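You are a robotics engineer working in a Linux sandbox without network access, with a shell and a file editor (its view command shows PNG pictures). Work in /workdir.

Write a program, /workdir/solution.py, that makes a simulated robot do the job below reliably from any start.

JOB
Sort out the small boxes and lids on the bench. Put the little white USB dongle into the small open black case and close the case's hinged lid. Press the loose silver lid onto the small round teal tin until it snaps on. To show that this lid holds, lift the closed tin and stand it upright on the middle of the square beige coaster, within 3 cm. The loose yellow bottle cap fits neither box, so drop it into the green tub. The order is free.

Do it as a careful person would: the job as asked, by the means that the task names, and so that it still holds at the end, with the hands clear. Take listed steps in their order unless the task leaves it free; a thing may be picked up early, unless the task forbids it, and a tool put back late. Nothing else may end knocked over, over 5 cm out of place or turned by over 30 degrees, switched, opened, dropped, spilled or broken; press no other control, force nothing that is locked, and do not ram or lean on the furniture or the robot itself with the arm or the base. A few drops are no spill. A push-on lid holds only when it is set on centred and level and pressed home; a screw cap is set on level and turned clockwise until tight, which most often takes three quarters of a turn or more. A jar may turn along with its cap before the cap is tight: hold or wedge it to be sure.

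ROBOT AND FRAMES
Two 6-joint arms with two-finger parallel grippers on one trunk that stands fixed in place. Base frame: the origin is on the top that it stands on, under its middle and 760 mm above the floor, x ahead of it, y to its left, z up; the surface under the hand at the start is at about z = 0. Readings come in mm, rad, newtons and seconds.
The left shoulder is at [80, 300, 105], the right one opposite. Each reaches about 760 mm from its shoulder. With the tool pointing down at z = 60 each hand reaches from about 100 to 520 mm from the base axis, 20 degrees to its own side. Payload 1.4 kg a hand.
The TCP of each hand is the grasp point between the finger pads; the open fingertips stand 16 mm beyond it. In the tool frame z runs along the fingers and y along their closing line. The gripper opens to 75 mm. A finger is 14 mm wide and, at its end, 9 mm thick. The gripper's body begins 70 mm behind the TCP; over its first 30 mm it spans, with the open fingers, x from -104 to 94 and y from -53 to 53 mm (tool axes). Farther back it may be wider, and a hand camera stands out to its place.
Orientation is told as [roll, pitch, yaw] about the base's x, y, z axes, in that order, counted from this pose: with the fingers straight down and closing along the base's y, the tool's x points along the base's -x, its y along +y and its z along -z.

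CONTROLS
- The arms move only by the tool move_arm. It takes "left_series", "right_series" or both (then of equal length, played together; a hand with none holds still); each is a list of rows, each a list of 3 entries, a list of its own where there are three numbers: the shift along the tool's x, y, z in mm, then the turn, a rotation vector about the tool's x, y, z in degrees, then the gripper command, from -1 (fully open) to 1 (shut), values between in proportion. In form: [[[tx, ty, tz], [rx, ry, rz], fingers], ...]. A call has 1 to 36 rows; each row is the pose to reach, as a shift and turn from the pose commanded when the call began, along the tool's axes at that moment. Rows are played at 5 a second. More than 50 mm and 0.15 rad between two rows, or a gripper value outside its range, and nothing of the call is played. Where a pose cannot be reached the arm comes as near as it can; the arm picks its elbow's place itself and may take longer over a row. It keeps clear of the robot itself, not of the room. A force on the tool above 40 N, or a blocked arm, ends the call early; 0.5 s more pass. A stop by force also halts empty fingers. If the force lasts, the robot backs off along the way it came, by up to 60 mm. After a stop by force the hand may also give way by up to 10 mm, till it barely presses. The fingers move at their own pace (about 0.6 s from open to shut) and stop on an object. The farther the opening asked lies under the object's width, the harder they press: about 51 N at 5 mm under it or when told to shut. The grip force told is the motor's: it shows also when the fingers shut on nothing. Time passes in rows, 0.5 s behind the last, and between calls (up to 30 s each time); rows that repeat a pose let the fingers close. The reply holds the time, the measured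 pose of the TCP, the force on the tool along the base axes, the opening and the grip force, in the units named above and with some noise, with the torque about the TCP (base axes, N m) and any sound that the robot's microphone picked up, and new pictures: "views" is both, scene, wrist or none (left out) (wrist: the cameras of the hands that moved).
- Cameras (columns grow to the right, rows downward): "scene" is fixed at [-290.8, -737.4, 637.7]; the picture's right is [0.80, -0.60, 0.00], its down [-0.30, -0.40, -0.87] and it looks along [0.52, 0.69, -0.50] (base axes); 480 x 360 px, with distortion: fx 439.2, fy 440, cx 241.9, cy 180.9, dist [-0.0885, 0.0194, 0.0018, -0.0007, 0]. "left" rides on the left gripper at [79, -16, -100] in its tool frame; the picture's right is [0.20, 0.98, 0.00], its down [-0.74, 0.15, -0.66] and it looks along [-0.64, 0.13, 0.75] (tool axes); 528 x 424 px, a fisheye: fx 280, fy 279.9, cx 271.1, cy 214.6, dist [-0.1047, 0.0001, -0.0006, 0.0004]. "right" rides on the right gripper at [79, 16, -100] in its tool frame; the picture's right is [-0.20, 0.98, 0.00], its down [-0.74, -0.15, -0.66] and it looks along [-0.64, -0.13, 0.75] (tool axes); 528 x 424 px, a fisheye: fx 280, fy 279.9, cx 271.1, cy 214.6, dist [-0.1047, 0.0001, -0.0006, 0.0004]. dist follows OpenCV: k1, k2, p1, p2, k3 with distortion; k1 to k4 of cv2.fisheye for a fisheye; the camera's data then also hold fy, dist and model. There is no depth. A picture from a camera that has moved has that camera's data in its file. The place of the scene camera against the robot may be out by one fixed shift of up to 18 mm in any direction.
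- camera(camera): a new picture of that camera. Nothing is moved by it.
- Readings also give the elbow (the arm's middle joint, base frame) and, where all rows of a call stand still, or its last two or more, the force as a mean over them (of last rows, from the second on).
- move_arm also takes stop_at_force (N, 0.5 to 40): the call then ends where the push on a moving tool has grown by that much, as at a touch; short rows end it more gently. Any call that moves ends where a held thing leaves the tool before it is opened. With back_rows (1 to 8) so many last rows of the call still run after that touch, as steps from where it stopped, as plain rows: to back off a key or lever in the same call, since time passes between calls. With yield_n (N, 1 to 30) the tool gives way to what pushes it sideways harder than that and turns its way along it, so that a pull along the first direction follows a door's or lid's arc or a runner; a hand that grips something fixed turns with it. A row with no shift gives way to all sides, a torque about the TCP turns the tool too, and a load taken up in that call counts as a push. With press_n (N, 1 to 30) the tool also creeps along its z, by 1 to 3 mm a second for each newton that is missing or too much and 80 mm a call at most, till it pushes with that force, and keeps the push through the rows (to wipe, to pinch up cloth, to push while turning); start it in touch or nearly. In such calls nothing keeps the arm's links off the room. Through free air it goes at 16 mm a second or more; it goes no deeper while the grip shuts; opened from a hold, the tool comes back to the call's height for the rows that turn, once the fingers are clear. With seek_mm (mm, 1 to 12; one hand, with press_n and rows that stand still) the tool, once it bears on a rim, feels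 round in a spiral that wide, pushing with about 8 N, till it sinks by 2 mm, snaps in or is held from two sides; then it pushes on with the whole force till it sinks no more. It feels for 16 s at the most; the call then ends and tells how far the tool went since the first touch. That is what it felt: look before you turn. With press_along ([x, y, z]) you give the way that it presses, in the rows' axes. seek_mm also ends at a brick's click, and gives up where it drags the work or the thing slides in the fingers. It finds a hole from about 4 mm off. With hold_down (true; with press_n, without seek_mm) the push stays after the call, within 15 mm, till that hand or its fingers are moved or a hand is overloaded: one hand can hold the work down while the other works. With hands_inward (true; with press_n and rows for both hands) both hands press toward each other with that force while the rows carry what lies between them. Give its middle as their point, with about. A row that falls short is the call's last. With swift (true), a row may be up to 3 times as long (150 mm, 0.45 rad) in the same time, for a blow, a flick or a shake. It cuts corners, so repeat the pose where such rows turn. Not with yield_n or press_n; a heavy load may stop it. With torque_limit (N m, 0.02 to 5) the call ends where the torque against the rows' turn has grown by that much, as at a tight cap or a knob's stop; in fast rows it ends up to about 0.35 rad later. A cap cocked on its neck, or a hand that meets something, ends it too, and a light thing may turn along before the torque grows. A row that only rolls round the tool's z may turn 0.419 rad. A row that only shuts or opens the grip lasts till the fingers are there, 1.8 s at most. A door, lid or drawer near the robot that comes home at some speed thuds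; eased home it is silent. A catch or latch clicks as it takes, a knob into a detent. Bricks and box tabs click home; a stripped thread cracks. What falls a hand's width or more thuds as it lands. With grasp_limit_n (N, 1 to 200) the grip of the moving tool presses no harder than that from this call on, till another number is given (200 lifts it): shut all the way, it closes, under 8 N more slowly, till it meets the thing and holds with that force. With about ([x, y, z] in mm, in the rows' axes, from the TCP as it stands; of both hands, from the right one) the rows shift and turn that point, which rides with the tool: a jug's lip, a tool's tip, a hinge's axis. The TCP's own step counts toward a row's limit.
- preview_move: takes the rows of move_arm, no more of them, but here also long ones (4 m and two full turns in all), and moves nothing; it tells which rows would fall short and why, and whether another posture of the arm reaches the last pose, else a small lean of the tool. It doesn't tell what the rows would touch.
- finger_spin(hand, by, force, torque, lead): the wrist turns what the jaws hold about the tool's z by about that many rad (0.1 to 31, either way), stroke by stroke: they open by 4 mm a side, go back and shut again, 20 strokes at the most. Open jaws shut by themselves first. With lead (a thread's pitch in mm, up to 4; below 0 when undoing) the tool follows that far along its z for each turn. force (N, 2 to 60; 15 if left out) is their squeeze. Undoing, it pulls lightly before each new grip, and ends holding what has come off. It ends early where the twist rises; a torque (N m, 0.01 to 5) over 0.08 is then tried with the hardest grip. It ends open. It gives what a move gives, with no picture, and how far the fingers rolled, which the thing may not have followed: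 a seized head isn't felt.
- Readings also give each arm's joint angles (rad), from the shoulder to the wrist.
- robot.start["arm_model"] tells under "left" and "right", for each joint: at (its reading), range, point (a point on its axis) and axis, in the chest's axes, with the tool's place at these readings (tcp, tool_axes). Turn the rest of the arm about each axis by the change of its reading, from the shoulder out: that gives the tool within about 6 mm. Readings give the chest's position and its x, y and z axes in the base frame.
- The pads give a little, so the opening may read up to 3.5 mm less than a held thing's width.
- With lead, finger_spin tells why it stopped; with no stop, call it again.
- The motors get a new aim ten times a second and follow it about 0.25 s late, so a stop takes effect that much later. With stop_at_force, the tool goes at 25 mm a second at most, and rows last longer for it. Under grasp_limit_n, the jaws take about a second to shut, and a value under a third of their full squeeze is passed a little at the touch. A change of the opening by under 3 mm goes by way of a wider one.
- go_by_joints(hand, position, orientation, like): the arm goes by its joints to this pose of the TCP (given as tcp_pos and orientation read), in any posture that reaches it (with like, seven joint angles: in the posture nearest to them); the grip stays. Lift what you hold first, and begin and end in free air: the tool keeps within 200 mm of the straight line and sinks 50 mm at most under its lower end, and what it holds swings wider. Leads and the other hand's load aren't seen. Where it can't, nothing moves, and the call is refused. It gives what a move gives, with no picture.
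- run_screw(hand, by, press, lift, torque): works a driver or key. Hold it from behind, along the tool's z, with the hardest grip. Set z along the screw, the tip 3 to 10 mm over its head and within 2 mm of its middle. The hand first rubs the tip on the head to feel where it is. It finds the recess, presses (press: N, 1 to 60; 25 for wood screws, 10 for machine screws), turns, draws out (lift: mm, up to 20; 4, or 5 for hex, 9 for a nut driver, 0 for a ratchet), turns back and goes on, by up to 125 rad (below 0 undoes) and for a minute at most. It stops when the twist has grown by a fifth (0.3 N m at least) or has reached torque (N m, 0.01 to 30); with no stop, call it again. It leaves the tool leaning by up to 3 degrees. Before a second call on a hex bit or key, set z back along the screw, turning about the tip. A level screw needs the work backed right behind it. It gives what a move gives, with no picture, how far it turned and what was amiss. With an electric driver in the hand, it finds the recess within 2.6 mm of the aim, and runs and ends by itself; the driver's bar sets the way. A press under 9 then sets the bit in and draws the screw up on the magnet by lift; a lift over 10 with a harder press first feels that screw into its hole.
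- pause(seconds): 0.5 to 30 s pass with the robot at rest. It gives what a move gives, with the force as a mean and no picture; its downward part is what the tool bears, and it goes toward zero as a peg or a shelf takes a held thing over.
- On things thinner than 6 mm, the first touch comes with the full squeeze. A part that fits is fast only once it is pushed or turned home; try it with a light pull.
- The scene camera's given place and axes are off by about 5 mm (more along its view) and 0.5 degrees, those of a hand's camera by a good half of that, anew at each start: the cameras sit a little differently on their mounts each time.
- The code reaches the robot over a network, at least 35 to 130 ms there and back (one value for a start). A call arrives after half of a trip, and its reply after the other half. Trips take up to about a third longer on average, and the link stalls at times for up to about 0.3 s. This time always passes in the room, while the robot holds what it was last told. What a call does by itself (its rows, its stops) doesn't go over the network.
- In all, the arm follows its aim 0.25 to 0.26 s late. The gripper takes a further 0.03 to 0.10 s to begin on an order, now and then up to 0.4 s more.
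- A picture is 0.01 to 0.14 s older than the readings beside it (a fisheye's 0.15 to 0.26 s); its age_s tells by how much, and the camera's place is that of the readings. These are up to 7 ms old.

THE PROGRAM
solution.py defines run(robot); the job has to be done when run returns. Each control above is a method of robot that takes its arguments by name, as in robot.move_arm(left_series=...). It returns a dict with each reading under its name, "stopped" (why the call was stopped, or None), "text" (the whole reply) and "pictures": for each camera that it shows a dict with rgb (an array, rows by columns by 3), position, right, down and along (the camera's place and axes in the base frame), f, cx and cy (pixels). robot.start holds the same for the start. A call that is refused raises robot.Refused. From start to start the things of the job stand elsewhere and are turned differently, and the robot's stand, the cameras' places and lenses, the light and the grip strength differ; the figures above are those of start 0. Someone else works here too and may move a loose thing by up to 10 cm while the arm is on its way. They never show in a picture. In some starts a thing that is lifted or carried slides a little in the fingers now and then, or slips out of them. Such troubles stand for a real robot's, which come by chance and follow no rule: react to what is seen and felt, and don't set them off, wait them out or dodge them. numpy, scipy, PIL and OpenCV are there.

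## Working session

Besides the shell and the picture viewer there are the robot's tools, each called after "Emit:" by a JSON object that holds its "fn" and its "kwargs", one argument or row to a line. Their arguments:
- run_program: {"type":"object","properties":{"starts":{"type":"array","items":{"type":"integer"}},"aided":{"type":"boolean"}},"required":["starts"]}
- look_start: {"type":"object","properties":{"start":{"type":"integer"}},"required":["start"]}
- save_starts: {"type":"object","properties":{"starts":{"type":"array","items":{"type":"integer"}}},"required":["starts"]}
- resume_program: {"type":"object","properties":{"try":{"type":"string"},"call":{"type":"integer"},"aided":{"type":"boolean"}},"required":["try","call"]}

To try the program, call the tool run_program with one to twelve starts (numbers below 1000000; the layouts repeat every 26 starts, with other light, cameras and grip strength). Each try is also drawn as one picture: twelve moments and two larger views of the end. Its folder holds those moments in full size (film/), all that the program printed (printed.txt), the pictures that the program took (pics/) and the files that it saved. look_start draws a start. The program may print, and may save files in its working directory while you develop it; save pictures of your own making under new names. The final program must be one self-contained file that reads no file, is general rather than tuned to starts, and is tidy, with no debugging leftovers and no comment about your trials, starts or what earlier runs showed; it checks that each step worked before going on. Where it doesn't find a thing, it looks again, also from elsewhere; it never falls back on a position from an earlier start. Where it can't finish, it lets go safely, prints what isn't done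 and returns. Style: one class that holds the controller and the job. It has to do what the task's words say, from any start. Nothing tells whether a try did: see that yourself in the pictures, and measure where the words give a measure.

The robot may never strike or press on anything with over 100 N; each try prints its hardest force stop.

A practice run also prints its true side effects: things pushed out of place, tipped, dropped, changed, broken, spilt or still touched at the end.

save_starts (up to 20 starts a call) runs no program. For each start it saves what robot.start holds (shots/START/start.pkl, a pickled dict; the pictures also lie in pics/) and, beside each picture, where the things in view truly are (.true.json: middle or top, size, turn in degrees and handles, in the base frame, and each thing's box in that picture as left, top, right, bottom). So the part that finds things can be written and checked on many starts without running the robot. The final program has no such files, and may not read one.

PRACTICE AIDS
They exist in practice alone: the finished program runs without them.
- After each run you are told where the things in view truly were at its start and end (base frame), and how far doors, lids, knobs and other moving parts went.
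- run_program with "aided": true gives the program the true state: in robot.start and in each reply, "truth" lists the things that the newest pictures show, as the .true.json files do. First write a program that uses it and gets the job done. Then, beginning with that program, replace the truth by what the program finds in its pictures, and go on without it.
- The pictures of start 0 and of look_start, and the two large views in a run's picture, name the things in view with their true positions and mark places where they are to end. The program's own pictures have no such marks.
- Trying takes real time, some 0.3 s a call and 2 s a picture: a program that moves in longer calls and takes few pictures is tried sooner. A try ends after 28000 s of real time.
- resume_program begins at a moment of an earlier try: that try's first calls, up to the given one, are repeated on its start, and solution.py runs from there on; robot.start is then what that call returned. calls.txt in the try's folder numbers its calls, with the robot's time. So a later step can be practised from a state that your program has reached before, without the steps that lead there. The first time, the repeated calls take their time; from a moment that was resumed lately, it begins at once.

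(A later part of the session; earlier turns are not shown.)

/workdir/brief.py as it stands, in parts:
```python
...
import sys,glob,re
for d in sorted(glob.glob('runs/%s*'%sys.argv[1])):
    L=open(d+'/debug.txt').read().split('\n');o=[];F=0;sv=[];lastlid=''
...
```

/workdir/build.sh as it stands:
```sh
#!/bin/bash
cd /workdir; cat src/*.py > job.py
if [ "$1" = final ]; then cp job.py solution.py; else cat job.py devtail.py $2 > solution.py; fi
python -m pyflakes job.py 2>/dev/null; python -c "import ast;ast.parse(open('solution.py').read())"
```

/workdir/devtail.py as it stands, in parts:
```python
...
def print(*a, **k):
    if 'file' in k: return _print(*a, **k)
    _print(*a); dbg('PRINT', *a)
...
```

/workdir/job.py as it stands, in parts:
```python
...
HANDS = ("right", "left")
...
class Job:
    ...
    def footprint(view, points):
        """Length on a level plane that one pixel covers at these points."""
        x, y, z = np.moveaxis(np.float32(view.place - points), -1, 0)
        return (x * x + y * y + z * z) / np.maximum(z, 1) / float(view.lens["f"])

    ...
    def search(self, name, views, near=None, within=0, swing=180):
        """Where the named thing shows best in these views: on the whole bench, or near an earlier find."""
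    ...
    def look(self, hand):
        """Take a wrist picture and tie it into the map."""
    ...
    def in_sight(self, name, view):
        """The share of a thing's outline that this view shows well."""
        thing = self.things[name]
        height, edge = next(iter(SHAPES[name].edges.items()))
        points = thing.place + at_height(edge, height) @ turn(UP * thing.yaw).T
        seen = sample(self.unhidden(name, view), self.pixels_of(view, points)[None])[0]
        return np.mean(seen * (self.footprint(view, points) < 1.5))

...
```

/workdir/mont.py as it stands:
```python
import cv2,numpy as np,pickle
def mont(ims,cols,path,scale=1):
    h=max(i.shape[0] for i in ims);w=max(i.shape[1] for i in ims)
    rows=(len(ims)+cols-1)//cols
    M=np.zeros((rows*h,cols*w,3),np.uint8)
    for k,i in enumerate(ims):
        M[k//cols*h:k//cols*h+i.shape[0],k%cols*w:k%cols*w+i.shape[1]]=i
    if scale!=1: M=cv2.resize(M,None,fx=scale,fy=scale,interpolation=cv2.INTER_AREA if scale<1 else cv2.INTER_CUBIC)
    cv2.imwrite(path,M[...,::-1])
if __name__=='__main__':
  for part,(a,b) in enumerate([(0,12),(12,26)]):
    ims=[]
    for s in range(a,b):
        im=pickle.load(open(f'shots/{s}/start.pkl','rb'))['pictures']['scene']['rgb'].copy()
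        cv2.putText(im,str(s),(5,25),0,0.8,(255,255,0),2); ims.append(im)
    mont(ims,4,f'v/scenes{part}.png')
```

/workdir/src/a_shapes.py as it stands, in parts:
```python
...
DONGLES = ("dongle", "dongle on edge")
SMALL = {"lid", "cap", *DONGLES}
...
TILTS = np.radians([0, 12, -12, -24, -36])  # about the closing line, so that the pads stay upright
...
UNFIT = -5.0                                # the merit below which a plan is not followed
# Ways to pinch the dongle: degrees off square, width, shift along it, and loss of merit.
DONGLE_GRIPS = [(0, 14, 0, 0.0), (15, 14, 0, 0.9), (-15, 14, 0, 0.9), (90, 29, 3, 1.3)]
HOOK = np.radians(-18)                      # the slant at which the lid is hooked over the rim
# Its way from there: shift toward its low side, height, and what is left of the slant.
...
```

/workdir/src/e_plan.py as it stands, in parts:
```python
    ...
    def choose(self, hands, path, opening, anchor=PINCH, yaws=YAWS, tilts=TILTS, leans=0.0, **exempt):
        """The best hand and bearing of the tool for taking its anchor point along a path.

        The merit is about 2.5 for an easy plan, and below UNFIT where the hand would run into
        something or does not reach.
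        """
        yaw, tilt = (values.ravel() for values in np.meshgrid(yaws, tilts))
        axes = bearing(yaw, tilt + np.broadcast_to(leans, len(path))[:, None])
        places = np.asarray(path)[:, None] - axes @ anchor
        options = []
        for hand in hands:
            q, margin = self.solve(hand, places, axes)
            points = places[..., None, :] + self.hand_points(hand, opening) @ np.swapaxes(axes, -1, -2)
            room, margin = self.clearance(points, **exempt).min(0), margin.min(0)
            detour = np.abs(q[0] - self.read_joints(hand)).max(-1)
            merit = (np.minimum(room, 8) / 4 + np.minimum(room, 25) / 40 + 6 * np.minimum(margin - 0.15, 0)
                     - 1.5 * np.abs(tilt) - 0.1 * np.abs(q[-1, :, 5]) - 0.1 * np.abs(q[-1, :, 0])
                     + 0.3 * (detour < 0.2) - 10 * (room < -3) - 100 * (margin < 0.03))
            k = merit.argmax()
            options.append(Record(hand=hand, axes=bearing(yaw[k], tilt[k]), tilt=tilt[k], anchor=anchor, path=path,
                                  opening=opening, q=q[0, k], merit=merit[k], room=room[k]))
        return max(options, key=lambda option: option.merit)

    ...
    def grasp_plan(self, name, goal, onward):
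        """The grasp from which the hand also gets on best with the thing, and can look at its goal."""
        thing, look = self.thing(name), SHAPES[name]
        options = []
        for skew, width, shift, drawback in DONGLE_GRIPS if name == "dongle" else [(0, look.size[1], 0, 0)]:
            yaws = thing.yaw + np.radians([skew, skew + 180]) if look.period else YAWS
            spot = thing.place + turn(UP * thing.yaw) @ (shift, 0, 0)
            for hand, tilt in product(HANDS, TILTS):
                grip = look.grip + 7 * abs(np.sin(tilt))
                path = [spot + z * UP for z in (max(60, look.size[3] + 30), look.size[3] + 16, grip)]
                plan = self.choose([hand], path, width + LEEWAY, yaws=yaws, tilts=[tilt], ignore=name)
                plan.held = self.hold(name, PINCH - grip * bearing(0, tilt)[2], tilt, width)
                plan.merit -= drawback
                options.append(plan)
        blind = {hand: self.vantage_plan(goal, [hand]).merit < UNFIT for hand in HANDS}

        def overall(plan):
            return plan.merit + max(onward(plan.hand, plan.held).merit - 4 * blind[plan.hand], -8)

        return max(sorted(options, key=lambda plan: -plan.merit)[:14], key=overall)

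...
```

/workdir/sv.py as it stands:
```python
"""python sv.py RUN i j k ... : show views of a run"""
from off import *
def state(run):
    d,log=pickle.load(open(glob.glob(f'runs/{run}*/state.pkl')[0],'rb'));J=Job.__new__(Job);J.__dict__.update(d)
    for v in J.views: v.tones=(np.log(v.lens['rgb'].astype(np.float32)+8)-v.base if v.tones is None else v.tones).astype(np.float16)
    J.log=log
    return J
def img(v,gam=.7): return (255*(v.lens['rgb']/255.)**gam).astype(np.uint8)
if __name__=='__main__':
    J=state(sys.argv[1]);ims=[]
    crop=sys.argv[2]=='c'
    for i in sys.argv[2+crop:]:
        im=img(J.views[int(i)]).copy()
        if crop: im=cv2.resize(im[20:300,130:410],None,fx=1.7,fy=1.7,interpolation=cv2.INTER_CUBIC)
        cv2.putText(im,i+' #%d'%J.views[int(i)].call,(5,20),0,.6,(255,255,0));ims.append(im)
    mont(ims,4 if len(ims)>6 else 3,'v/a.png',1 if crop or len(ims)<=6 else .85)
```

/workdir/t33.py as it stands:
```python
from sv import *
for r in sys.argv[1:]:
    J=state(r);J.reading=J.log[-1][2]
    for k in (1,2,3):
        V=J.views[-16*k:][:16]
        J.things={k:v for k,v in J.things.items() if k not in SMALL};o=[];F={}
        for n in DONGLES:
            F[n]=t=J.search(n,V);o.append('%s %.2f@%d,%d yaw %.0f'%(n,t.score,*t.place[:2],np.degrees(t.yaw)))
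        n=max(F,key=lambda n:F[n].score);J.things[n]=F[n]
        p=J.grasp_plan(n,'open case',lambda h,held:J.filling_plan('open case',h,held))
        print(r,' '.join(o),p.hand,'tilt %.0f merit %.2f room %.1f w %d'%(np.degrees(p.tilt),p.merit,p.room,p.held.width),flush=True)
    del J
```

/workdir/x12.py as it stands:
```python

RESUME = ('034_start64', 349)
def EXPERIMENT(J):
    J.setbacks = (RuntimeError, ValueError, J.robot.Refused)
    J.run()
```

```bash
cd /workdir && python - <<'E'
p='src/a_shapes.py';s=open(p).read()
s=s.replace('''# Ways to pinch the dongle: degrees off square, width, shift along it, and loss of merit.
DONGLE_GRIPS = [(0, 14, 0, 0.0), (15, 14, 0, 0.9), (-15, 14, 0, 0.9), (90, 29, 3, 1.3)]
''','''# Ways to pinch the dongle: degrees off square, its length if by its ends, shift along it, and loss of merit.
DONGLE_GRIPS = [(0, None, 0, 0.0), (15, None, 0, 0.9), (-15, None, 0, 0.9), (90, 29, 3, 1.3)]
DONGLE_TILTS = np.r_[TILTS, np.radians(24)]
''')
open(p,'w').write(s)
p='src/e_plan.py';s=open(p).read()
s=s.replace('''        options = []
        for skew, width, shift, drawback in DONGLE_GRIPS if name == "dongle" else [(0, look.size[1], 0, 0)]:
            yaws''','''        grips, tilts = (DONGLE_GRIPS, DONGLE_TILTS) if name in DONGLES else ([(0, None, 0, 0.0)], TILTS)
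        options = []
        for skew, length, shift, drawback in grips:
            width = length or look.size[1]
            yaws''')
s=s.replace("for hand, tilt in product(HANDS, TILTS):","for hand, tilt in product(HANDS, tilts):")
open(p,'w').write(s)
E
python t33.py 035_start64 034_start64
```

```text
035_start64 dongle 0.78@332,89 yaw -83 dongle on edge 0.58@435,-488 yaw 96 left tilt 12 merit -2.08 room -2.5 w 14
035_start64 dongle 0.73@333,88 yaw -85 dongle on edge 0.48@54,488 yaw -108 left tilt 0 merit -1.74 room -2.6 w 14
035_start64 dongle 0.80@332,89 yaw -85 dongle on edge 0.59@436,-488 yaw 97 left tilt 0 merit -11.09 room -3.4 w 14
034_start64 dongle 0.32@398,-104 yaw -55 dongle on edge 0.83@324,67 yaw 167 left tilt 12 merit 0.41 room 8.1 w 29
034_start64 dongle 0.39@406,-114 yaw 128 dongle on edge 0.83@325,67 yaw 167 left tilt 12 merit 0.41 room 8.1 w 29
034_start64 dongle 0.37@326,69 yaw 169 dongle on edge 0.81@324,67 yaw 167 left tilt 12 merit 0.41 room 8.1 w 29
```

```bash
cd /workdir && python - <<'E'
p='src/a_shapes.py';s=open(p).read()
s=s.replace('''DONGLE_TILTS = np.r_[TILTS, np.radians(24)]
''','')
open(p,'w').write(s)
p='src/e_plan.py';s=open(p).read()
s=s.replace('''        grips, tilts = (DONGLE_GRIPS, DONGLE_TILTS) if name in DONGLES else ([(0, None, 0, 0.0)], TILTS)
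        options = []
        for skew, length, shift, drawback in grips:
''','''        options = []
        for skew, length, shift, drawback in DONGLE_GRIPS if name in DONGLES else DONGLE_GRIPS[:1]:
''').replace('DONGLE_GRIPS','GRIPS')
s=s.replace("for hand, tilt in product(HANDS, tilts):","for hand, tilt in product(HANDS, TILTS):")
open(p,'w').write(s)
p='src/a_shapes.py';s=open(p).read()
s=s.replace('''# Ways to pinch the dongle: degrees off square, its length if by its ends, shift along it, and loss of merit.
DONGLE_GRIPS =''','''# Ways to pinch the dongle: degrees off square, its length if by its ends, shift along it, and loss of merit.
# Round things need only the first.
GRIPS =''')
open(p,'w').write(s)
E
cat > t34.py <<'E'
from sv import *
J=state('034_start64');V=J.views[-32:]
J.things={k:v for k,v in J.things.items() if k not in SMALL};n='dongle on edge'
J.things[n]=J.search(n,V[-16:])
for i,v in enumerate(V):
    s=J.in_sight(n,v)
    if s>.5:
        t=J.search(n,[v],J.things[n],8,12);u=J.search('dongle',[v],J.things[n],8,12);print(i,'%.2f fp %.2f'%(s,J.footprint(v,t.place)),t.place,'%.0f %.2f | flat %.2f'%(np.degrees(t.yaw),t.score,u.score))
E
python t34.py; ./build.sh dev x12.py
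```

```text
9 1.00 fp 1.31 [325.5  68.1   0. ] 167 0.89 | flat 0.55
10 1.00 fp 1.06 [325.5  67.8   0. ] 167 0.84 | flat 0.45
14 0.66 fp 0.93 [319.5  62.5   0. ] 160 0.26 | flat 0.18
19 0.57 fp 1.43 [322.1  59.1   0. ] 167 0.47 | flat 0.55
26 1.00 fp 1.35 [324.7  67.4   0. ] 165 0.83 | flat 0.46
27 1.00 fp 1.02 [324.4  67.8   0. ] 168 0.89 | flat 0.44
28 1.00 fp 0.90 [324.8  67.7   0. ] 168 0.89 | flat 0.43
```

Emit:
{"fn": "resume_program", "kwargs": {
  "try": "034_start64",
  "call": 349
}}

```text
start 64: the program ran to its end; ended at 1417 s after 125 calls; force stops 0; side effects: none; picture: runs/036_start64/film.png
truly, at the start (base frame, mm): usb dongle middle [186.0, -4.0, 4.0], turned 16.0 degrees; charging case middle [346.0, 144.0, 15.0], turned 146.0 degrees; charging case lid middle [324.0, 111.0, 58.0], turned to 100.0 degrees (shut 0.0, open 100.0); string cleaner tin middle [106.0, -122.0, 39.0], turned -73.0 degrees; stone coaster middle [380.0, -112.0, 6.0], turned -57.0 degrees; lid middle [250.0, -310.0, 7.0], turned 0.0 degrees; dead cell tub middle [337.0, -423.0, 35.0], turned -14.0 degrees; tin lid middle [350.0, -230.0, 6.0], turned 0.0 degrees; headphones middle [270.0, 430.0, 37.0], turned 80.0 degrees; pen pot middle [380.0, 590.0, 49.0], turned 0.0 degrees; marker pen middle [50.0, 530.0, 9.0], turned 70.0 degrees
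truly, at the end (base frame, mm): charging case middle [340.0, 166.0, 15.0], turned 126.0 degrees; charging case lid middle [340.0, 166.0, 36.0], turned to -0.0 degrees (shut 0.0, open 100.0); string cleaner tin middle [376.0, -107.0, 50.0], turned 19.0 degrees; stone coaster middle [380.0, -112.0, 6.0], turned -57.0 degrees; lid middle [367.0, -436.0, 11.0], turned -67.0 degrees; dead cell tub middle [337.0, -423.0, 35.0], turned -14.0 degrees; headphones middle [270.0, 430.0, 37.0], turned 80.0 degrees; pen pot middle [380.0, 590.0, 49.0], turned 0.0 degrees; tin lid middle [376.0, -107.0, 87.0], turned 91.0 degrees; marker pen middle [50.0, 530.0, 9.0], turned 70.0 degrees; tumbler middle [150.0, 750.0, 46.0], turned 0.0 degrees
truly, parts that move: charging case lid turns from 0 (shut) to 100 (open) degrees: 100 at the start, -0 to 100 on the way, -0 at the end
Setback: the open case is not where it was
```

```bash
cd /workdir && python brief.py 036; grep -n "" runs/036_start64/debug.txt | sed -n '58,112p' | cut -c1-200
```

```text
036_start64 tub:r.78 T case:l-12.84 F dongle:l.75 
   !! Setback: the open case is not where it was
   T1.4 case:l.63 F dongle:l.93 case:l.63 T0.8 case:l.68 T case:l.70 thud@467:touch_down T3.6
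58:      * search open case 1v (8, 12) -> [343.3 137.8   0. ] yaw 144 score 0.84 0.1s
59:      * approach open case: left yaw -36 tilt -12 merit 2.55 room 26.5 end [343.3 137.8 105. ] 13.7s
60:      * shows_inside dongle False 0.0s
61:391 t1171 l travel<hover n12  tcp [332.1  85.1  70.4] z [-0.2 -0.3] F [-2.1  2.5 -0.7] gap 50.0  
62:392 t1173 l set_fingers<hover n6  tcp [332.7  85.2  69.2] z [-0.1  0.1] F [-2.   1.2  0.7] gap 29.2  
63:393 t1174 l look<approach n2 {'views': 'wrist'} tcp [332.7  85.2  69.2] z [-0.1  0.1] F [-1.8  2.  -0.8] gap 29.2  
64:      * look view 18 matches 124 play [-0.06, -0.03, -0.03, 0.04, -0.13, -0.02] 2.7s
65:      * search open case 1v (8, 12) -> [339.8 139.5   0. ] yaw 140 score 0.75 0.1s
66:      * approach dongle: left yaw -83 tilt 0 merit -0.26 room -1.5 end [332.4  88.5   6.5] 17.8s
67:394 t1179 l move<pick_up n6  tcp [332.9  86.2  35.9] z [-0.1  0.1] F [-0.2  0.9  1.3] gap 29.2  
68:395 t1181 l move<settle n6  tcp [332.4  86.9  16.6] z [ 0.1 -0.2] F [ 2.1 -3.1  3.6] gap 29.2  
69:396 t1183 l set_fingers<pick_up n6  tcp [332.6  86.3  16.5] z [ 0.2 -0.3] F [ 1.1 -1.7  3.2] gap 12.5  
70:397 t1185 l move<pick_up n7  tcp [332.8  86.2  42.1] z [-0.1  0. ] F [ 0.8  0.1 -1.5] gap 12.5  
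71:      * pick_up dongle foot [ 2.3  0.  16.5] tilt 0.0 gap 12.5 33.1s
72:398 t1188 l travel<hover n9  tcp [356.2  98.8 131.4] z [  4.1 -10.8] F [ 4.1 -2.9  1.3] gap 12.5  
73:399 t1189 l look<approach n2 {'views': 'wrist'} tcp [355.8  98.2 131.4] z [  4.1 -10.9] F [ 2.9 -2.5  1.6] gap 12.5  
74:      * look view 19 matches 129 play [-0.06, 0.04, 0.04, 0.05, 0.08, -0.05] 3.2s
75:      * search open case 1v (8, 12) -> [345.2 149.7   0. ] yaw 125 score 0.32 0.1s
76:      * search open case 1v (130,) -> [338.1 164.4   0. ] yaw 126 score 0.52 0.3s
77:PRINT Setback: the open case is not where it was
78:400 t1192 r set_fingers<recover n6  tcp [ 267.9 -376.   160.1] z [ 0. -0.] F [-2.9  1.2 -0.5] gap 74.7  
79:401 t1196 l travel<recover n12  tcp [255.9  -1.   48.2] z [-0.1 -0.2] F [ 0.4 -1.3  0.8] gap 12.5  
80:402 t1197 l move<stand_down n5  tcp [256.1  -2.4  28.2] z [ 0.  -0.4] F [ 0.5 -0.5  0.4] gap 12.5  
81:403 t1200 l touch_down<stand_down n9 {'stop_at_force': 6} tcp [256.9  -2.4  15.9] z [ 0. -0.] F [-0.6  0.5  4.1] gap 12.5  
82:      * touch_down 1.4 4.1s
83:404 t1202 l set_fingers<stand_down n6  tcp [256.2  -2.1  16.2] z [-0.1 -0. ] F [ 0.5 -0.9  1.2] gap 28.4  
84:405 t1204 l move<stand_down n7  tcp [257.6  -2.1  53.6] z [-0.1  0. ] F [ 0.4 -0.1 -1.8] gap 28.4  
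85:406 t1208 l travel<park n16  tcp [268.8 375.1 161.3] z [0.3 0.3] F [1.3 1.1 0.8] gap 28.4  
86:407 t1210 l set_fingers<recover n6  tcp [268.1 374.8 161.1] z [0.3 0.1] F [1.5 0.7 0.9] gap 75.3  
87:408 t1212 r travel<survey n6  tcp [ 279.2 -371.3  152. ] z [-0.2  0.1] F [-1.9 -0.5 -1.3] gap 74.7  
88:409 t1213 r survey<take_stock n2 {'views': 'wrist'} tcp [ 279.2 -371.3  152. ] z [-0.2  0.1] F [-1.6  0.6  0.1] gap 74.7  
89:410 t1216 r travel<survey n9  tcp [ 245.3 -224.3  149.6] z [-0.   0.1] F [1.6 1.5 0.2] gap 74.7  
90:411 t1217 r survey<take_stock n2 {'views': 'wrist'} tcp [ 244.9 -224.5  149.2] z [-0.1  0. ] F [1.2 1.2 1. ] gap 74.7  
91:412 t1220 r travel<survey n9  tcp [ 154.  -123.6  148.8] z [0.1 0.1] F [ 0.5 -0.3  0.5] gap 74.7  
92:413 t1220 r survey<take_stock n2 {'views': 'wrist'} tcp [ 154.  -123.6  148.8] z [0.1 0.1] F [ 1.   0.4 -0.6] gap 74.7  
93:414 t1222 r travel<survey n5  tcp [203.3 -83.2 151.3] z [0.2 0.3] F [-1.1 -2.8 -1.7] gap 74.7  
94:415 t1223 r survey<take_stock n2 {'views': 'wrist'} tcp [203.3 -83.1 150.8] z [0.2 0.2] F [-1.6 -1.4 -1.5] gap 74.7  
95:416 t1227 r travel<survey n13  tcp [205.5 -27.3 151.2] z [0.  0.2] F [-0.6 -3.  -1.3] gap 74.7  
96:417 t1228 r survey<take_stock n2 {'views': 'wrist'} tcp [205.5 -27.3 151.2] z [0.  0.2] F [-2.1 -2.  -0.8] gap 74.7  
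97:418 t1234 r travel<survey n26  tcp [ 322.4 -101.   145.9] z [ 0.2 -0.1] F [ 1.2 -0.5  1.3] gap 74.7  
98:419 t1235 r survey<take_stock n2 {'views': 'wrist'} tcp [ 322.4 -101.   145.9] z [ 0.2 -0.1] F [-0.2  0.   0.8] gap 74.7  
99:420 t1240 r travel<survey n22  tcp [ 375.7 -202.1  149.4] z [  5.4 -18.5] F [ 0.6  0.3 -0.1] gap 74.7  
100:421 t1241 r survey<take_stock n2 {'views': 'wrist'} tcp [ 375.7 -202.1  149.4] z [  5.4 -18.5] F [-0.4 -0.8 -0.3] gap 74.7  
101:422 t1246 r travel<survey n20  tcp [ 378.9 -317.7  151.4] z [-0.  -0.7] F [3.7 0.8 2.4] gap 74.7  
102:423 t1247 r survey<take_stock n2 {'views': 'wrist'} tcp [ 378.9 -317.7  151.4] z [-0.  -0.7] F [2.2 0.7 1.1] gap 74.7  
103:424 t1249 r travel<park n7  tcp [ 267.5 -374.6  162.1] z [-0.3  0.1] F [ 2.3 -0.3  0.8] gap 74.7  
104:425 t1251 l travel<survey n6  tcp [277.3 369.4 150.5] z [-0.2 -0. ] F [-0.5 -1.5 -0.2] gap 75.3  
105:426 t1252 l survey<take_stock n2 {'views': 'wrist'} tcp [277.3 369.4 150.5] z [-0.2 -0. ] F [-2.2 -0.1 -0.4] gap 75.3  
106:427 t1254 l travel<survey n9  tcp [244.3 225.7 148.7] z [-0. -0.] F [-0.1  0.4 -0.7] gap 75.3  
107:428 t1256 l survey<take_stock n2 {'views': 'wrist'} tcp [244.3 225.7 148.7] z [-0. -0.] F [-0.2  0.1 -0.6] gap 75.3  
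108:429 t1258 l travel<survey n9  tcp [154.1 123.  151. ] z [ 0.  -0.4] F [-1.2  1.5 -0.9] gap 75.3  
109:430 t1259 l survey<take_stock n2 {'views': 'wrist'} tcp [154.1 123.  151. ] z [ 0.  -0.4] F [-1.5  0.7 -0.4] gap 75.3  
110:431 t1261 l travel<survey n5  tcp [200.7  81.6 151.3] z [ 0.3 -0.3] F [-1.9  2.1 -0.8] gap 75.3  
111:432 t1262 l survey<take_stock n2 {'views': 'wrist'} tcp [200.7  81.5 150.9] z [ 0.2 -0.2] F [-1.6  1.9 -1.4] gap 75.3  
112:433 t1267 l travel<survey n21  tcp [144.1 -35.7 150.7] z [0.2 0.1] F [ 1.5 -1.   1.4] gap 75.3  
```

```bash
cd /workdir && ./build.sh final && awk 'length>120{print FILENAME": "FNR}' solution.py; python -m pyflakes solution.py; grep -n "open(\|pickle\|dbg\|debug" solution.py; md5sum solution.py; wc -l solution.py; cp -r src src_v3
```

```text
edeb00bc9f2e89929451769e26f7a57f  solution.py
1221 solution.py
python3.13: No module named pyflakes
```

Emit:
{"fn": "run_program", "kwargs": {
  "starts": [1040,1041,1042,1043,1044,1045,1046,1047,1048,1049]
}}

```text
start 1040: the program ran to its end; ended at 366 s after 139 calls; force stops 0; side effects: none; picture: runs/037_start1040/film.png
truly, at the start (base frame, mm): usb dongle middle [292.0, 107.0, 4.0], turned -172.0 degrees; charging case middle [422.0, 204.0, 15.0], turned 34.0 degrees; charging case lid middle [400.0, 237.0, 58.0], turned to 100.0 degrees (shut 0.0, open 100.0); string cleaner tin middle [101.0, -110.0, 39.0], turned -66.0 degrees; stone coaster middle [285.0, -80.0, 6.0], turned -74.0 degrees; lid middle [250.0, -260.0, 7.0], turned 0.0 degrees; dead cell tub middle [321.0, -380.0, 35.0], turned 151.0 degrees; tin lid middle [350.0, -180.0, 6.0], turned 0.0 degrees; headphones middle [270.0, 480.0, 37.0], turned 80.0 degrees; pen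 pot middle [380.0, 640.0, 49.0], turned 0.0 degrees
truly, at the end (base frame, mm): charging case middle [422.0, 204.0, 15.0], turned 34.0 degrees; charging case lid middle [422.0, 204.0, 36.0], turned to -0.0 degrees (shut 0.0, open 100.0); string cleaner tin middle [286.0, -81.0, 50.0], turned -63.0 degrees; stone coaster middle [285.0, -80.0, 6.0], turned -75.0 degrees; lid middle [323.0, -376.0, 11.0], turned 30.0 degrees; dead cell tub middle [321.0, -380.0, 35.0], turned 151.0 degrees; headphones middle [270.0, 480.0, 37.0], turned 80.0 degrees; tin lid middle [286.0, -81.0, 87.0], turned -60.0 degrees; pen pot middle [380.0, 640.0, 49.0], turned 0.0 degrees; marker pen middle [50.0, 580.0, 9.0], turned 70.0 degrees
truly, parts that move: charging case lid turns from 0 (shut) to 100 (open) degrees: 100 at the start, -0 to 100 on the way, -0 at the end

start 1041: the program ran to its end; ended at 373 s after 137 calls; force stops 0; side effects: none; picture: runs/037_start1041/film.png
truly, at the start (base frame, mm): usb dongle middle [226.0, 19.0, 4.0], turned 0.0 degrees; charging case middle [357.0, 141.0, 15.0], turned 26.0 degrees; charging case lid middle [340.0, 176.0, 58.0], turned to 100.0 degrees (shut 0.0, open 100.0); string cleaner tin middle [171.0, -145.0, 39.0], turned 157.0 degrees; stone coaster middle [359.0, -4.0, 6.0], turned 126.0 degrees; lid middle [250.0, -310.0, 7.0], turned 0.0 degrees; dead cell tub middle [314.0, -422.0, 35.0], turned -63.0 degrees; tin lid middle [350.0, -230.0, 6.0], turned 0.0 degrees; headphones middle [270.0, 430.0, 37.0], turned 80.0 degrees; pen pot middle [380.0, 590.0, 49.0], turned 0.0 degrees; marker pen middle [50.0, 530.0, 9.0], turned 70.0 degrees
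truly, at the end (base frame, mm): charging case middle [357.0, 141.0, 15.0], turned 26.0 degrees; charging case lid middle [357.0, 141.0, 36.0], turned to -0.0 degrees (shut 0.0, open 100.0); string cleaner tin middle [357.0, -6.0, 50.0], turned -101.0 degrees; stone coaster middle [359.0, -4.0, 6.0], turned 126.0 degrees; lid middle [316.0, -425.0, 11.0], turned 1.0 degrees; dead cell tub middle [314.0, -422.0, 35.0], turned -63.0 degrees; headphones middle [270.0, 430.0, 37.0], turned 80.0 degrees; pen pot middle [380.0, 590.0, 49.0], turned 0.0 degrees; marker pen middle [50.0, 530.0, 9.0], turned 70.0 degrees; tumbler middle [150.0, 750.0, 46.0], turned 0.0 degrees
truly, parts that move: charging case lid turns from 0 (shut) to 100 (open) degrees: 100 at the start, -0 to 100 on the way, -0 at the end

start 1042: the program ran to its end; ended at 376 s after 146 calls; force stops 0; side effects: none; picture: runs/037_start1042/film.png
truly, at the start (base frame, mm): usb dongle middle [215.0, 114.0, 4.0], turned -116.0 degrees; charging case middle [261.0, 215.0, 15.0], turned -102.0 degrees; charging case lid middle [300.0, 207.0, 58.0], turned to 100.0 degrees (shut 0.0, open 100.0); string cleaner tin middle [136.0, -74.0, 39.0], turned -92.0 degrees; stone coaster middle [238.0, -81.0, 6.0], turned -16.0 degrees; lid middle [250.0, -310.0, 7.0], turned 0.0 degrees; dead cell tub middle [324.0, -425.0, 35.0], turned -150.0 degrees; tin lid middle [350.0, -230.0, 6.0], turned 0.0 degrees; headphones middle [270.0, 430.0, 37.0], turned 80.0 degrees; pen pot middle [380.0, 590.0, 49.0], turned 0.0 degrees; marker pen middle [50.0, 530.0, 9.0], turned 70.0 degrees
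truly, at the end (base frame, mm): charging case middle [261.0, 215.0, 15.0], turned -102.0 degrees; charging case lid middle [261.0, 215.0, 36.0], turned to -0.0 degrees (shut 0.0, open 100.0); string cleaner tin middle [239.0, -82.0, 50.0], turned -105.0 degrees; stone coaster middle [238.0, -81.0, 6.0], turned -16.0 degrees; lid middle [325.0, -425.0, 11.0], turned -105.0 degrees; dead cell tub middle [324.0, -425.0, 35.0], turned -150.0 degrees; headphones middle [270.0, 430.0, 37.0], turned 80.0 degrees; pen pot middle [380.0, 590.0, 49.0], turned 0.0 degrees; tin lid middle [239.0, -82.0, 87.0], turned -33.0 degrees; marker pen middle [50.0, 530.0, 9.0], turned 70.0 degrees; tumbler middle [150.0, 750.0, 46.0], turned 0.0 degrees
truly, parts that move: charging case lid turns from 0 (shut) to 100 (open) degrees: 100 at the start, -0 to 100 on the way, -0 at the end

start 1043: the program ran to its end; ended at 372 s after 138 calls; force stops 0; side effects: none; picture: runs/037_start1043/film.png
truly, at the start (base frame, mm): usb dongle middle [117.0, 91.0, 4.0], turned -27.0 degrees; charging case middle [284.0, 328.0, 15.0], turned -119.0 degrees; charging case lid middle [318.0, 309.0, 58.0], turned to 100.0 degrees (shut 0.0, open 100.0); string cleaner tin middle [118.0, -103.0, 39.0], turned 141.0 degrees; stone coaster middle [246.0, 71.0, 6.0], turned 174.0 degrees; lid middle [250.0, -210.0, 7.0], turned 0.0 degrees; dead cell tub middle [319.0, -305.0, 35.0], turned -12.0 degrees; tin lid middle [350.0, -130.0, 6.0], turned 0.0 degrees; headphones middle [270.0, 530.0, 37.0], turned 80.0 degrees; pen pot middle [380.0, 690.0, 49.0], turned 0.0 degrees
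truly, at the end (base frame, mm): charging case middle [284.0, 328.0, 15.0], turned -119.0 degrees; charging case lid middle [284.0, 328.0, 36.0], turned to -0.0 degrees (shut 0.0, open 100.0); string cleaner tin middle [245.0, 69.0, 50.0], turned -112.0 degrees; stone coaster middle [246.0, 71.0, 6.0], turned 174.0 degrees; lid middle [318.0, -310.0, 11.0], turned -99.0 degrees; dead cell tub middle [319.0, -305.0, 35.0], turned -12.0 degrees; headphones middle [270.0, 530.0, 37.0], turned 80.0 degrees; tin lid middle [245.0, 69.0, 87.0], turned 104.0 degrees; pen pot middle [380.0, 690.0, 49.0], turned 0.0 degrees
truly, parts that move: charging case lid turns from 0 (shut) to 100 (open) degrees: 100 at the start, -0 to 100 on the way, -0 at the end

start 1044: the program ran to its end; ended at 374 s after 142 calls; force stops 0; side effects: none; picture: runs/037_start1044/film.png
truly, at the start (base frame, mm): usb dongle middle [186.0, 25.0, 4.0], turned -149.0 degrees; charging case middle [317.0, 216.0, 15.0], turned 179.0 degrees; charging case lid middle [317.0, 177.0, 58.0], turned to 100.0 degrees (shut 0.0, open 100.0); string cleaner tin middle [212.0, -178.0, 39.0], turned 117.0 degrees; stone coaster middle [287.0, 1.0, 6.0], turned -154.0 degrees; lid middle [250.0, -310.0, 7.0], turned 0.0 degrees; dead cell tub middle [276.0, -491.0, 35.0], turned -122.0 degrees; tin lid middle [350.0, -230.0, 6.0], turned 0.0 degrees; headphones middle [270.0, 430.0, 37.0], turned 80.0 degrees; pen pot middle [380.0, 590.0, 49.0], turned 0.0 degrees; marker pen middle [50.0, 530.0, 9.0], turned 70.0 degrees
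truly, at the end (base frame, mm): charging case middle [317.0, 216.0, 15.0], turned 180.0 degrees; charging case lid middle [317.0, 216.0, 36.0], turned to -0.0 degrees (shut 0.0, open 100.0); string cleaner tin middle [284.0, -1.0, 50.0], turned 60.0 degrees; stone coaster middle [287.0, 1.0, 6.0], turned -154.0 degrees; lid middle [270.0, -499.0, 11.0], turned -40.0 degrees; dead cell tub middle [276.0, -491.0, 35.0], turned -122.0 degrees; headphones middle [270.0, 430.0, 37.0], turned 80.0 degrees; pen pot middle [380.0, 590.0, 49.0], turned 0.0 degrees; marker pen middle [50.0, 530.0, 9.0], turned 70.0 degrees; tin lid middle [284.0, -1.0, 87.0], turned -120.0 degrees; tumbler middle [150.0, 750.0, 46.0], turned 0.0 degrees
truly, parts that move: charging case lid turns from 0 (shut) to 100 (open) degrees: 100 at the start, -0 to 100 on the way, -0 at the end

start 1045: the program ran to its end; ended at 394 s after 141 calls; force stops 0; side effects: none; picture: runs/037_start1045/film.png
truly, at the start (base frame, mm): usb dongle middle [131.0, 91.0, 4.0], turned 122.0 degrees; charging case middle [355.0, 189.0, 15.0], turned 56.0 degrees; charging case lid middle [322.0, 211.0, 58.0], turned to 100.0 degrees (shut 0.0, open 100.0); string cleaner tin middle [256.0, 72.0, 39.0], turned 75.0 degrees; stone coaster middle [382.0, 14.0, 6.0], turned 34.0 degrees; lid middle [250.0, -210.0, 7.0], turned 0.0 degrees; dead cell tub middle [383.0, -246.0, 35.0], turned 178.0 degrees; tin lid middle [350.0, -130.0, 6.0], turned 0.0 degrees; headphones middle [270.0, 530.0, 37.0], turned 80.0 degrees; pen pot middle [380.0, 690.0, 49.0], turned 0.0 degrees
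truly, at the end (base frame, mm): charging case middle [355.0, 189.0, 15.0], turned 56.0 degrees; charging case lid middle [355.0, 189.0, 36.0], turned to -0.0 degrees (shut 0.0, open 100.0); string cleaner tin middle [382.0, 14.0, 50.0], turned -9.0 degrees; stone coaster middle [382.0, 14.0, 6.0], turned 34.0 degrees; lid middle [383.0, -248.0, 11.0], turned 30.0 degrees; dead cell tub middle [383.0, -246.0, 35.0], turned 178.0 degrees; tin lid middle [382.0, 14.0, 87.0], turned -45.0 degrees; marker pen middle [50.0, 630.0, 9.0], turned 70.0 degrees
truly, parts that move: charging case lid turns from 0 (shut) to 100 (open) degrees: 100 at the start, -0 to 100 on the way, -0 at the end

start 1046: the program ran to its end; ended at 378 s after 140 calls; force stops 0; side effects: none; picture: runs/037_start1046/film.png
truly, at the start (base frame, mm): usb dongle middle [158.0, 127.0, 4.0], turned -134.0 degrees; charging case middle [237.0, 219.0, 15.0], turned -102.0 degrees; charging case lid middle [276.0, 211.0, 58.0], turned to 100.0 degrees (shut 0.0, open 100.0); string cleaner tin middle [143.0, -90.0, 39.0], turned -3.0 degrees; stone coaster middle [344.0, 72.0, 6.0], turned -10.0 degrees; lid middle [250.0, -210.0, 7.0], turned 0.0 degrees; dead cell tub middle [355.0, -261.0, 35.0], turned -61.0 degrees; tin lid middle [350.0, -130.0, 6.0], turned 0.0 degrees; headphones middle [270.0, 530.0, 37.0], turned 80.0 degrees; pen pot middle [380.0, 690.0, 49.0], turned 0.0 degrees
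truly, at the end (base frame, mm): charging case middle [237.0, 219.0, 15.0], turned -102.0 degrees; charging case lid middle [237.0, 219.0, 36.0], turned to -0.0 degrees (shut 0.0, open 100.0); string cleaner tin middle [343.0, 72.0, 50.0], turned 46.0 degrees; stone coaster middle [344.0, 72.0, 6.0], turned -10.0 degrees; lid middle [355.0, -266.0, 11.0], turned -180.0 degrees; dead cell tub middle [355.0, -261.0, 35.0], turned -61.0 degrees; headphones middle [270.0, 530.0, 37.0], turned 80.0 degrees; tin lid middle [343.0, 72.0, 87.0], turned 46.0 degrees
truly, parts that move: charging case lid turns from 0 (shut) to 100 (open) degrees: 100 at the start, -0 to 100 on the way, -0 at the end

start 1047: the program ran to its end; ended at 510 s after 181 calls; force stops 0; side effects: none; picture: runs/037_start1047/film.png
truly, at the start (base frame, mm): usb dongle middle [217.0, 69.0, 4.0], turned 158.0 degrees; charging case middle [394.0, 141.0, 15.0], turned 179.0 degrees; charging case lid middle [393.0, 102.0, 58.0], turned to 100.0 degrees (shut 0.0, open 100.0); string cleaner tin middle [185.0, -106.0, 39.0], turned -132.0 degrees; stone coaster middle [383.0, -82.0, 6.0], turned 136.0 degrees; lid middle [250.0, -310.0, 7.0], turned 0.0 degrees; dead cell tub middle [238.0, -428.0, 35.0], turned 133.0 degrees; tin lid middle [350.0, -230.0, 6.0], turned 0.0 degrees; headphones middle [270.0, 430.0, 37.0], turned 80.0 degrees; pen pot middle [380.0, 590.0, 49.0], turned 0.0 degrees; marker pen middle [50.0, 530.0, 9.0], turned 70.0 degrees
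truly, at the end (base frame, mm): charging case middle [394.0, 141.0, 15.0], turned 179.0 degrees; charging case lid middle [394.0, 141.0, 36.0], turned to -0.0 degrees (shut 0.0, open 100.0); string cleaner tin middle [383.0, -82.0, 50.0], turned -59.0 degrees; stone coaster middle [383.0, -82.0, 6.0], turned 136.0 degrees; lid middle [240.0, -429.0, 11.0], turned -90.0 degrees; dead cell tub middle [238.0, -428.0, 35.0], turned 133.0 degrees; headphones middle [270.0, 430.0, 37.0], turned 80.0 degrees; marker pen middle [50.0, 530.0, 9.0], turned 70.0 degrees; tin lid middle [383.0, -82.0, 87.0], turned 45.0 degrees
truly, parts that move: charging case lid turns from 0 (shut) to 100 (open) degrees: 100 at the start, -0 to 100 on the way, -0 at the end
Setback: the dongle is not where it was

start 1048: the program ran to its end; ended at 380 s after 142 calls; force stops 0; side effects: none; picture: runs/037_start1048/film.png
truly, at the start (base frame, mm): usb dongle middle [172.0, 227.0, 4.0], turned 21.0 degrees; charging case middle [386.0, 268.0, 15.0], turned -139.0 degrees; charging case lid middle [412.0, 238.0, 58.0], turned to 100.0 degrees (shut 0.0, open 100.0); string cleaner tin middle [142.0, 13.0, 39.0], turned -127.0 degrees; stone coaster middle [281.0, 147.0, 6.0], turned 79.0 degrees; lid middle [250.0, -110.0, 7.0], turned 0.0 degrees; dead cell tub middle [321.0, -301.0, 35.0], turned 151.0 degrees; tin lid middle [350.0, -30.0, 6.0], turned 0.0 degrees; headphones middle [270.0, 630.0, 37.0], turned 80.0 degrees
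truly, at the end (base frame, mm): charging case middle [386.0, 268.0, 15.0], turned -139.0 degrees; charging case lid middle [386.0, 268.0, 36.0], turned to -0.0 degrees (shut 0.0, open 100.0); string cleaner tin middle [279.0, 148.0, 50.0], turned -78.0 degrees; stone coaster middle [281.0, 147.0, 6.0], turned 80.0 degrees; lid middle [322.0, -301.0, 11.0], turned 15.0 degrees; dead cell tub middle [321.0, -301.0, 35.0], turned 151.0 degrees; tin lid middle [279.0, 148.0, 87.0], turned 30.0 degrees; headphones middle [270.0, 630.0, 37.0], turned 80.0 degrees; marker pen middle [50.0, 730.0, 9.0], turned 70.0 degrees; pen pot middle [380.0, 790.0, 49.0], turned 0.0 degrees
truly, parts that move: charging case lid turns from 0 (shut) to 100 (open) degrees: 100 at the start, -0 to 100 on the way, -0 at the end

start 1049: the program ran to its end; ended at 377 s after 141 calls; force stops 0; side effects: none; picture: runs/037_start1049/film.png
truly, at the start (base frame, mm): usb dongle middle [235.0, 54.0, 4.0], turned -112.0 degrees; charging case middle [367.0, 300.0, 15.0], turned -157.0 degrees; charging case lid middle [382.0, 264.0, 58.0], turned to 100.0 degrees (shut 0.0, open 100.0); string cleaner tin middle [233.0, -123.0, 39.0], turned -151.0 degrees; stone coaster middle [389.0, -6.0, 6.0], turned -90.0 degrees; lid middle [250.0, -210.0, 7.0], turned 0.0 degrees; dead cell tub middle [318.0, -324.0, 35.0], turned 26.0 degrees; tin lid middle [350.0, -130.0, 6.0], turned 0.0 degrees; headphones middle [270.0, 530.0, 37.0], turned 80.0 degrees; pen pot middle [380.0, 690.0, 49.0], turned 0.0 degrees
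truly, at the end (base frame, mm): charging case middle [367.0, 300.0, 15.0], turned -157.0 degrees; charging case lid middle [367.0, 300.0, 36.0], turned to -0.0 degrees (shut 0.0, open 100.0); string cleaner tin middle [387.0, -6.0, 50.0], turned -33.0 degrees; stone coaster middle [389.0, -6.0, 6.0], turned -90.0 degrees; lid middle [327.0, -313.0, 11.0], turned 1.0 degrees; dead cell tub middle [318.0, -324.0, 35.0], turned 26.0 degrees; headphones middle [270.0, 530.0, 37.0], turned 80.0 degrees; pen pot middle [380.0, 690.0, 49.0], turned 0.0 degrees; marker pen middle [50.0, 630.0, 9.0], turned 70.0 degrees; tin lid middle [387.0, -6.0, 87.0], turned 75.0 degrees
truly, parts that move: charging case lid turns from 0 (shut) to 100 (open) degrees: 100 at the start, -0 to 100 on the way, -0 at the end
```

```bash
cd /workdir && ls runs/037_start1041/pics | grep png | tail -12 | tr '\n' ' '; cat > proof.py <<'E'
"""python proof.py RUN : dongle in the case, shut case and final tin picture of each try"""
import sys,glob,cv2,numpy as np
rows=[]
for d in sorted(glob.glob('runs/%s*'%sys.argv[1])):
    P=sorted(p for p in glob.glob(d+'/pics/*.png') if 'scene' not in p)
    ims=[]
    for k in (-10,-8,-1):
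        im=cv2.imread(P[k]);im=(255*(im/255.)**.65).astype(np.uint8)[40:330,110:430];im=cv2.resize(im,(232,210),interpolation=cv2.INTER_AREA);ims.append(im)
    cv2.putText(ims[0],d.split('start')[1],(4,16),0,.6,(0,255,255),2);rows.append(np.hstack(ims))
if len(rows)%2: rows.append(rows[0]*0)
cv2.imwrite('v/a.png',np.vstack([np.hstack(rows[i:i+2]) for i in range(0,len(rows),2)]))
E
python proof.py 037; cat > lint.py <<'E'
import ast,re,symtable,builtins
s=open('job.py').read();t=ast.parse(s)
names=[n.name for n in ast.walk(t) if isinstance(n,ast.FunctionDef)]+[x.id for n in t.body if isinstance(n,ast.Assign) for x in n.targets]+[(a.asname or a.name) for n in t.body if isinstance(n,(ast.Import,ast.ImportFrom)) for a in n.names]
print('used once only:',[n for n in names if len(re.findall(r'\b%s\b'%n,s))<2])
top={x.get_name() for x in symtable.symtable(s,'s','exec').get_symbols() if x.is_assigned() or x.is_imported() or x.is_namespace()}
def walk(tb):
    for x in tb.get_symbols():
        if x.is_global() and x.get_name() not in top and not hasattr(builtins,x.get_name()): print('undefined',tb.get_name(),x.get_name())
    for c in tb.get_children(): walk(c)
walk(symtable.symtable(s,'s','exec'))
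for f in ast.walk(t):
    if isinstance(f,ast.FunctionDef):
        st={n.id for n in ast.walk(f) if isinstance(n,ast.Name) and isinstance(n.ctx,ast.Store)}|{a.arg for a in f.args.args};ld={n.id for n in ast.walk(f) if isinstance(n,ast.Name) and isinstance(n.ctx,ast.Load)}
        if st-ld-{'_'}: print('unused in',f.name,st-ld-{'_'})
print('long lines',[i+1 for i,l in enumerate(s.split('\n')) if len(l)>120])
E
python lint.py
```

```text
087_left.png 095_left.png 105_left.png 108_left.png 117_left.png 122_right.png 129_right.png 131_right.png 149_right.png 155_right.png 158_right.png 165_right.png used once only: ['__init__']
unused in finger_points {'self'}
long lines []
```

View /workdir/v/a.png

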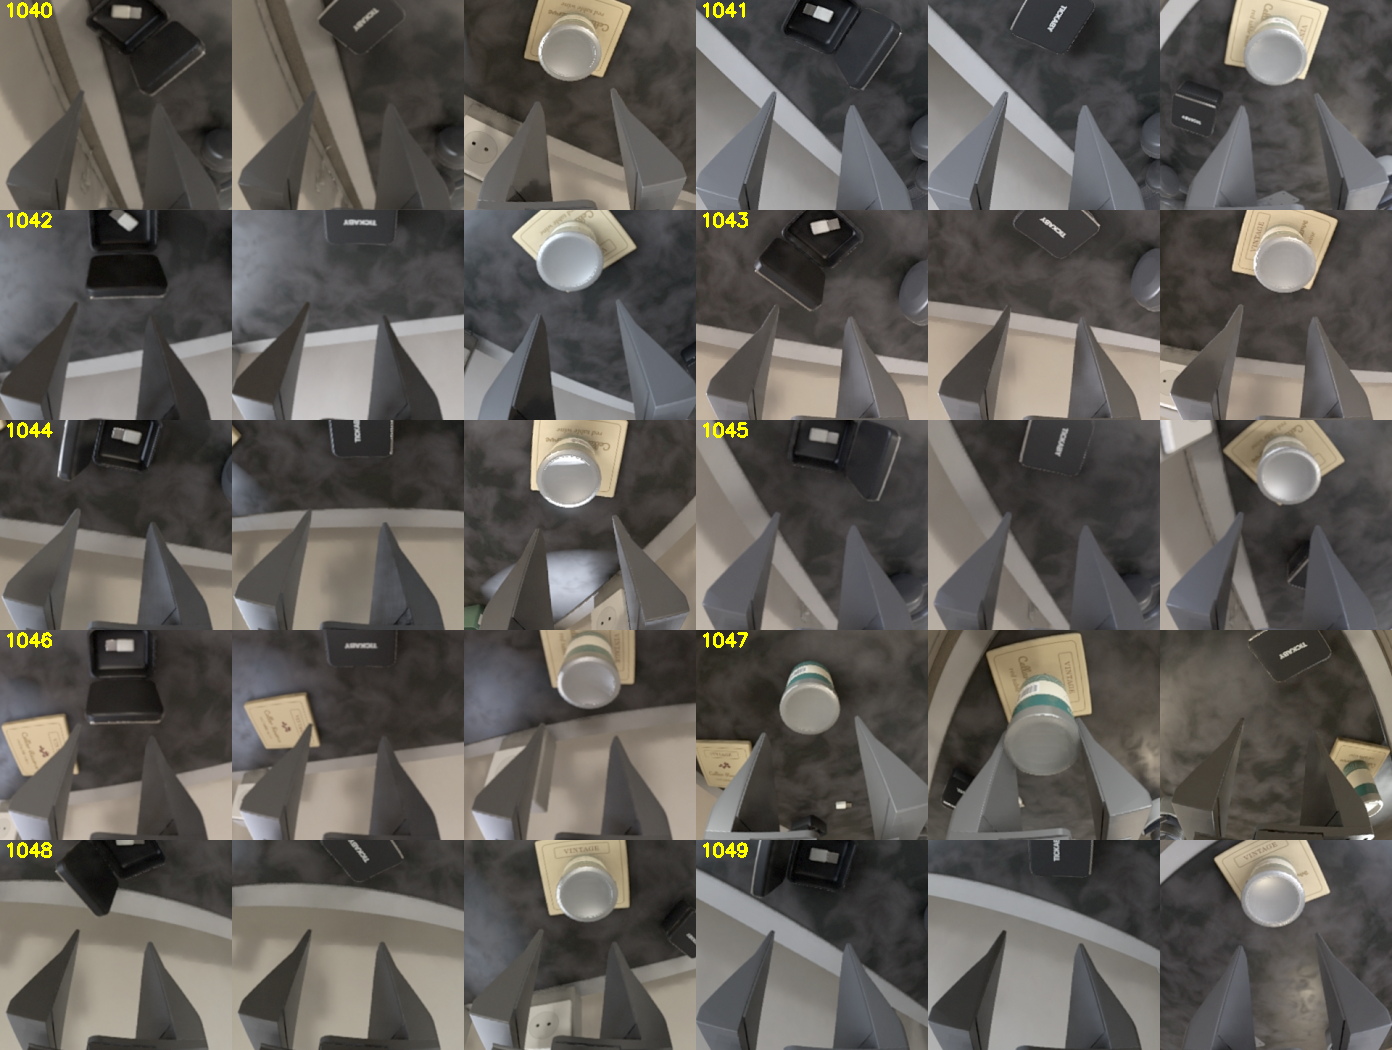

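```bash
cd /workdir && python - <<'E'
import glob,cv2,numpy as np
from mont import mont
P=sorted(p for p in glob.glob('runs/037_start1047/pics/*.png') if 'scene' not in p)
print([(i,p.split('/')[-1]) for i,p in enumerate(P)][16:28],len(P))
ims=[]
for k in (13,14,24,25,-5,-3):
    im=cv2.imread(P[k])[:,:,::-1];im=(255*(im/255.)**.65).astype(np.uint8)[:330,50:490].copy();cv2.putText(im,P[k].split('/')[-1],(4,16),0,.6,(255,255,0),2);ims.append(im)
mont(ims,3,'v/a.png',1)
E
```

```text
[(16, '042_left.png'), (17, '045_left.png'), (18, '048_left.png'), (19, '051_left.png'), (20, '056_right.png'), (21, '060_right.png'), (22, '068_right.png'), (23, '078_right.png'), (24, '084_left.png'), (25, '088_left.png'), (26, '094_right.png'), (27, '096_right.png')] 55
```

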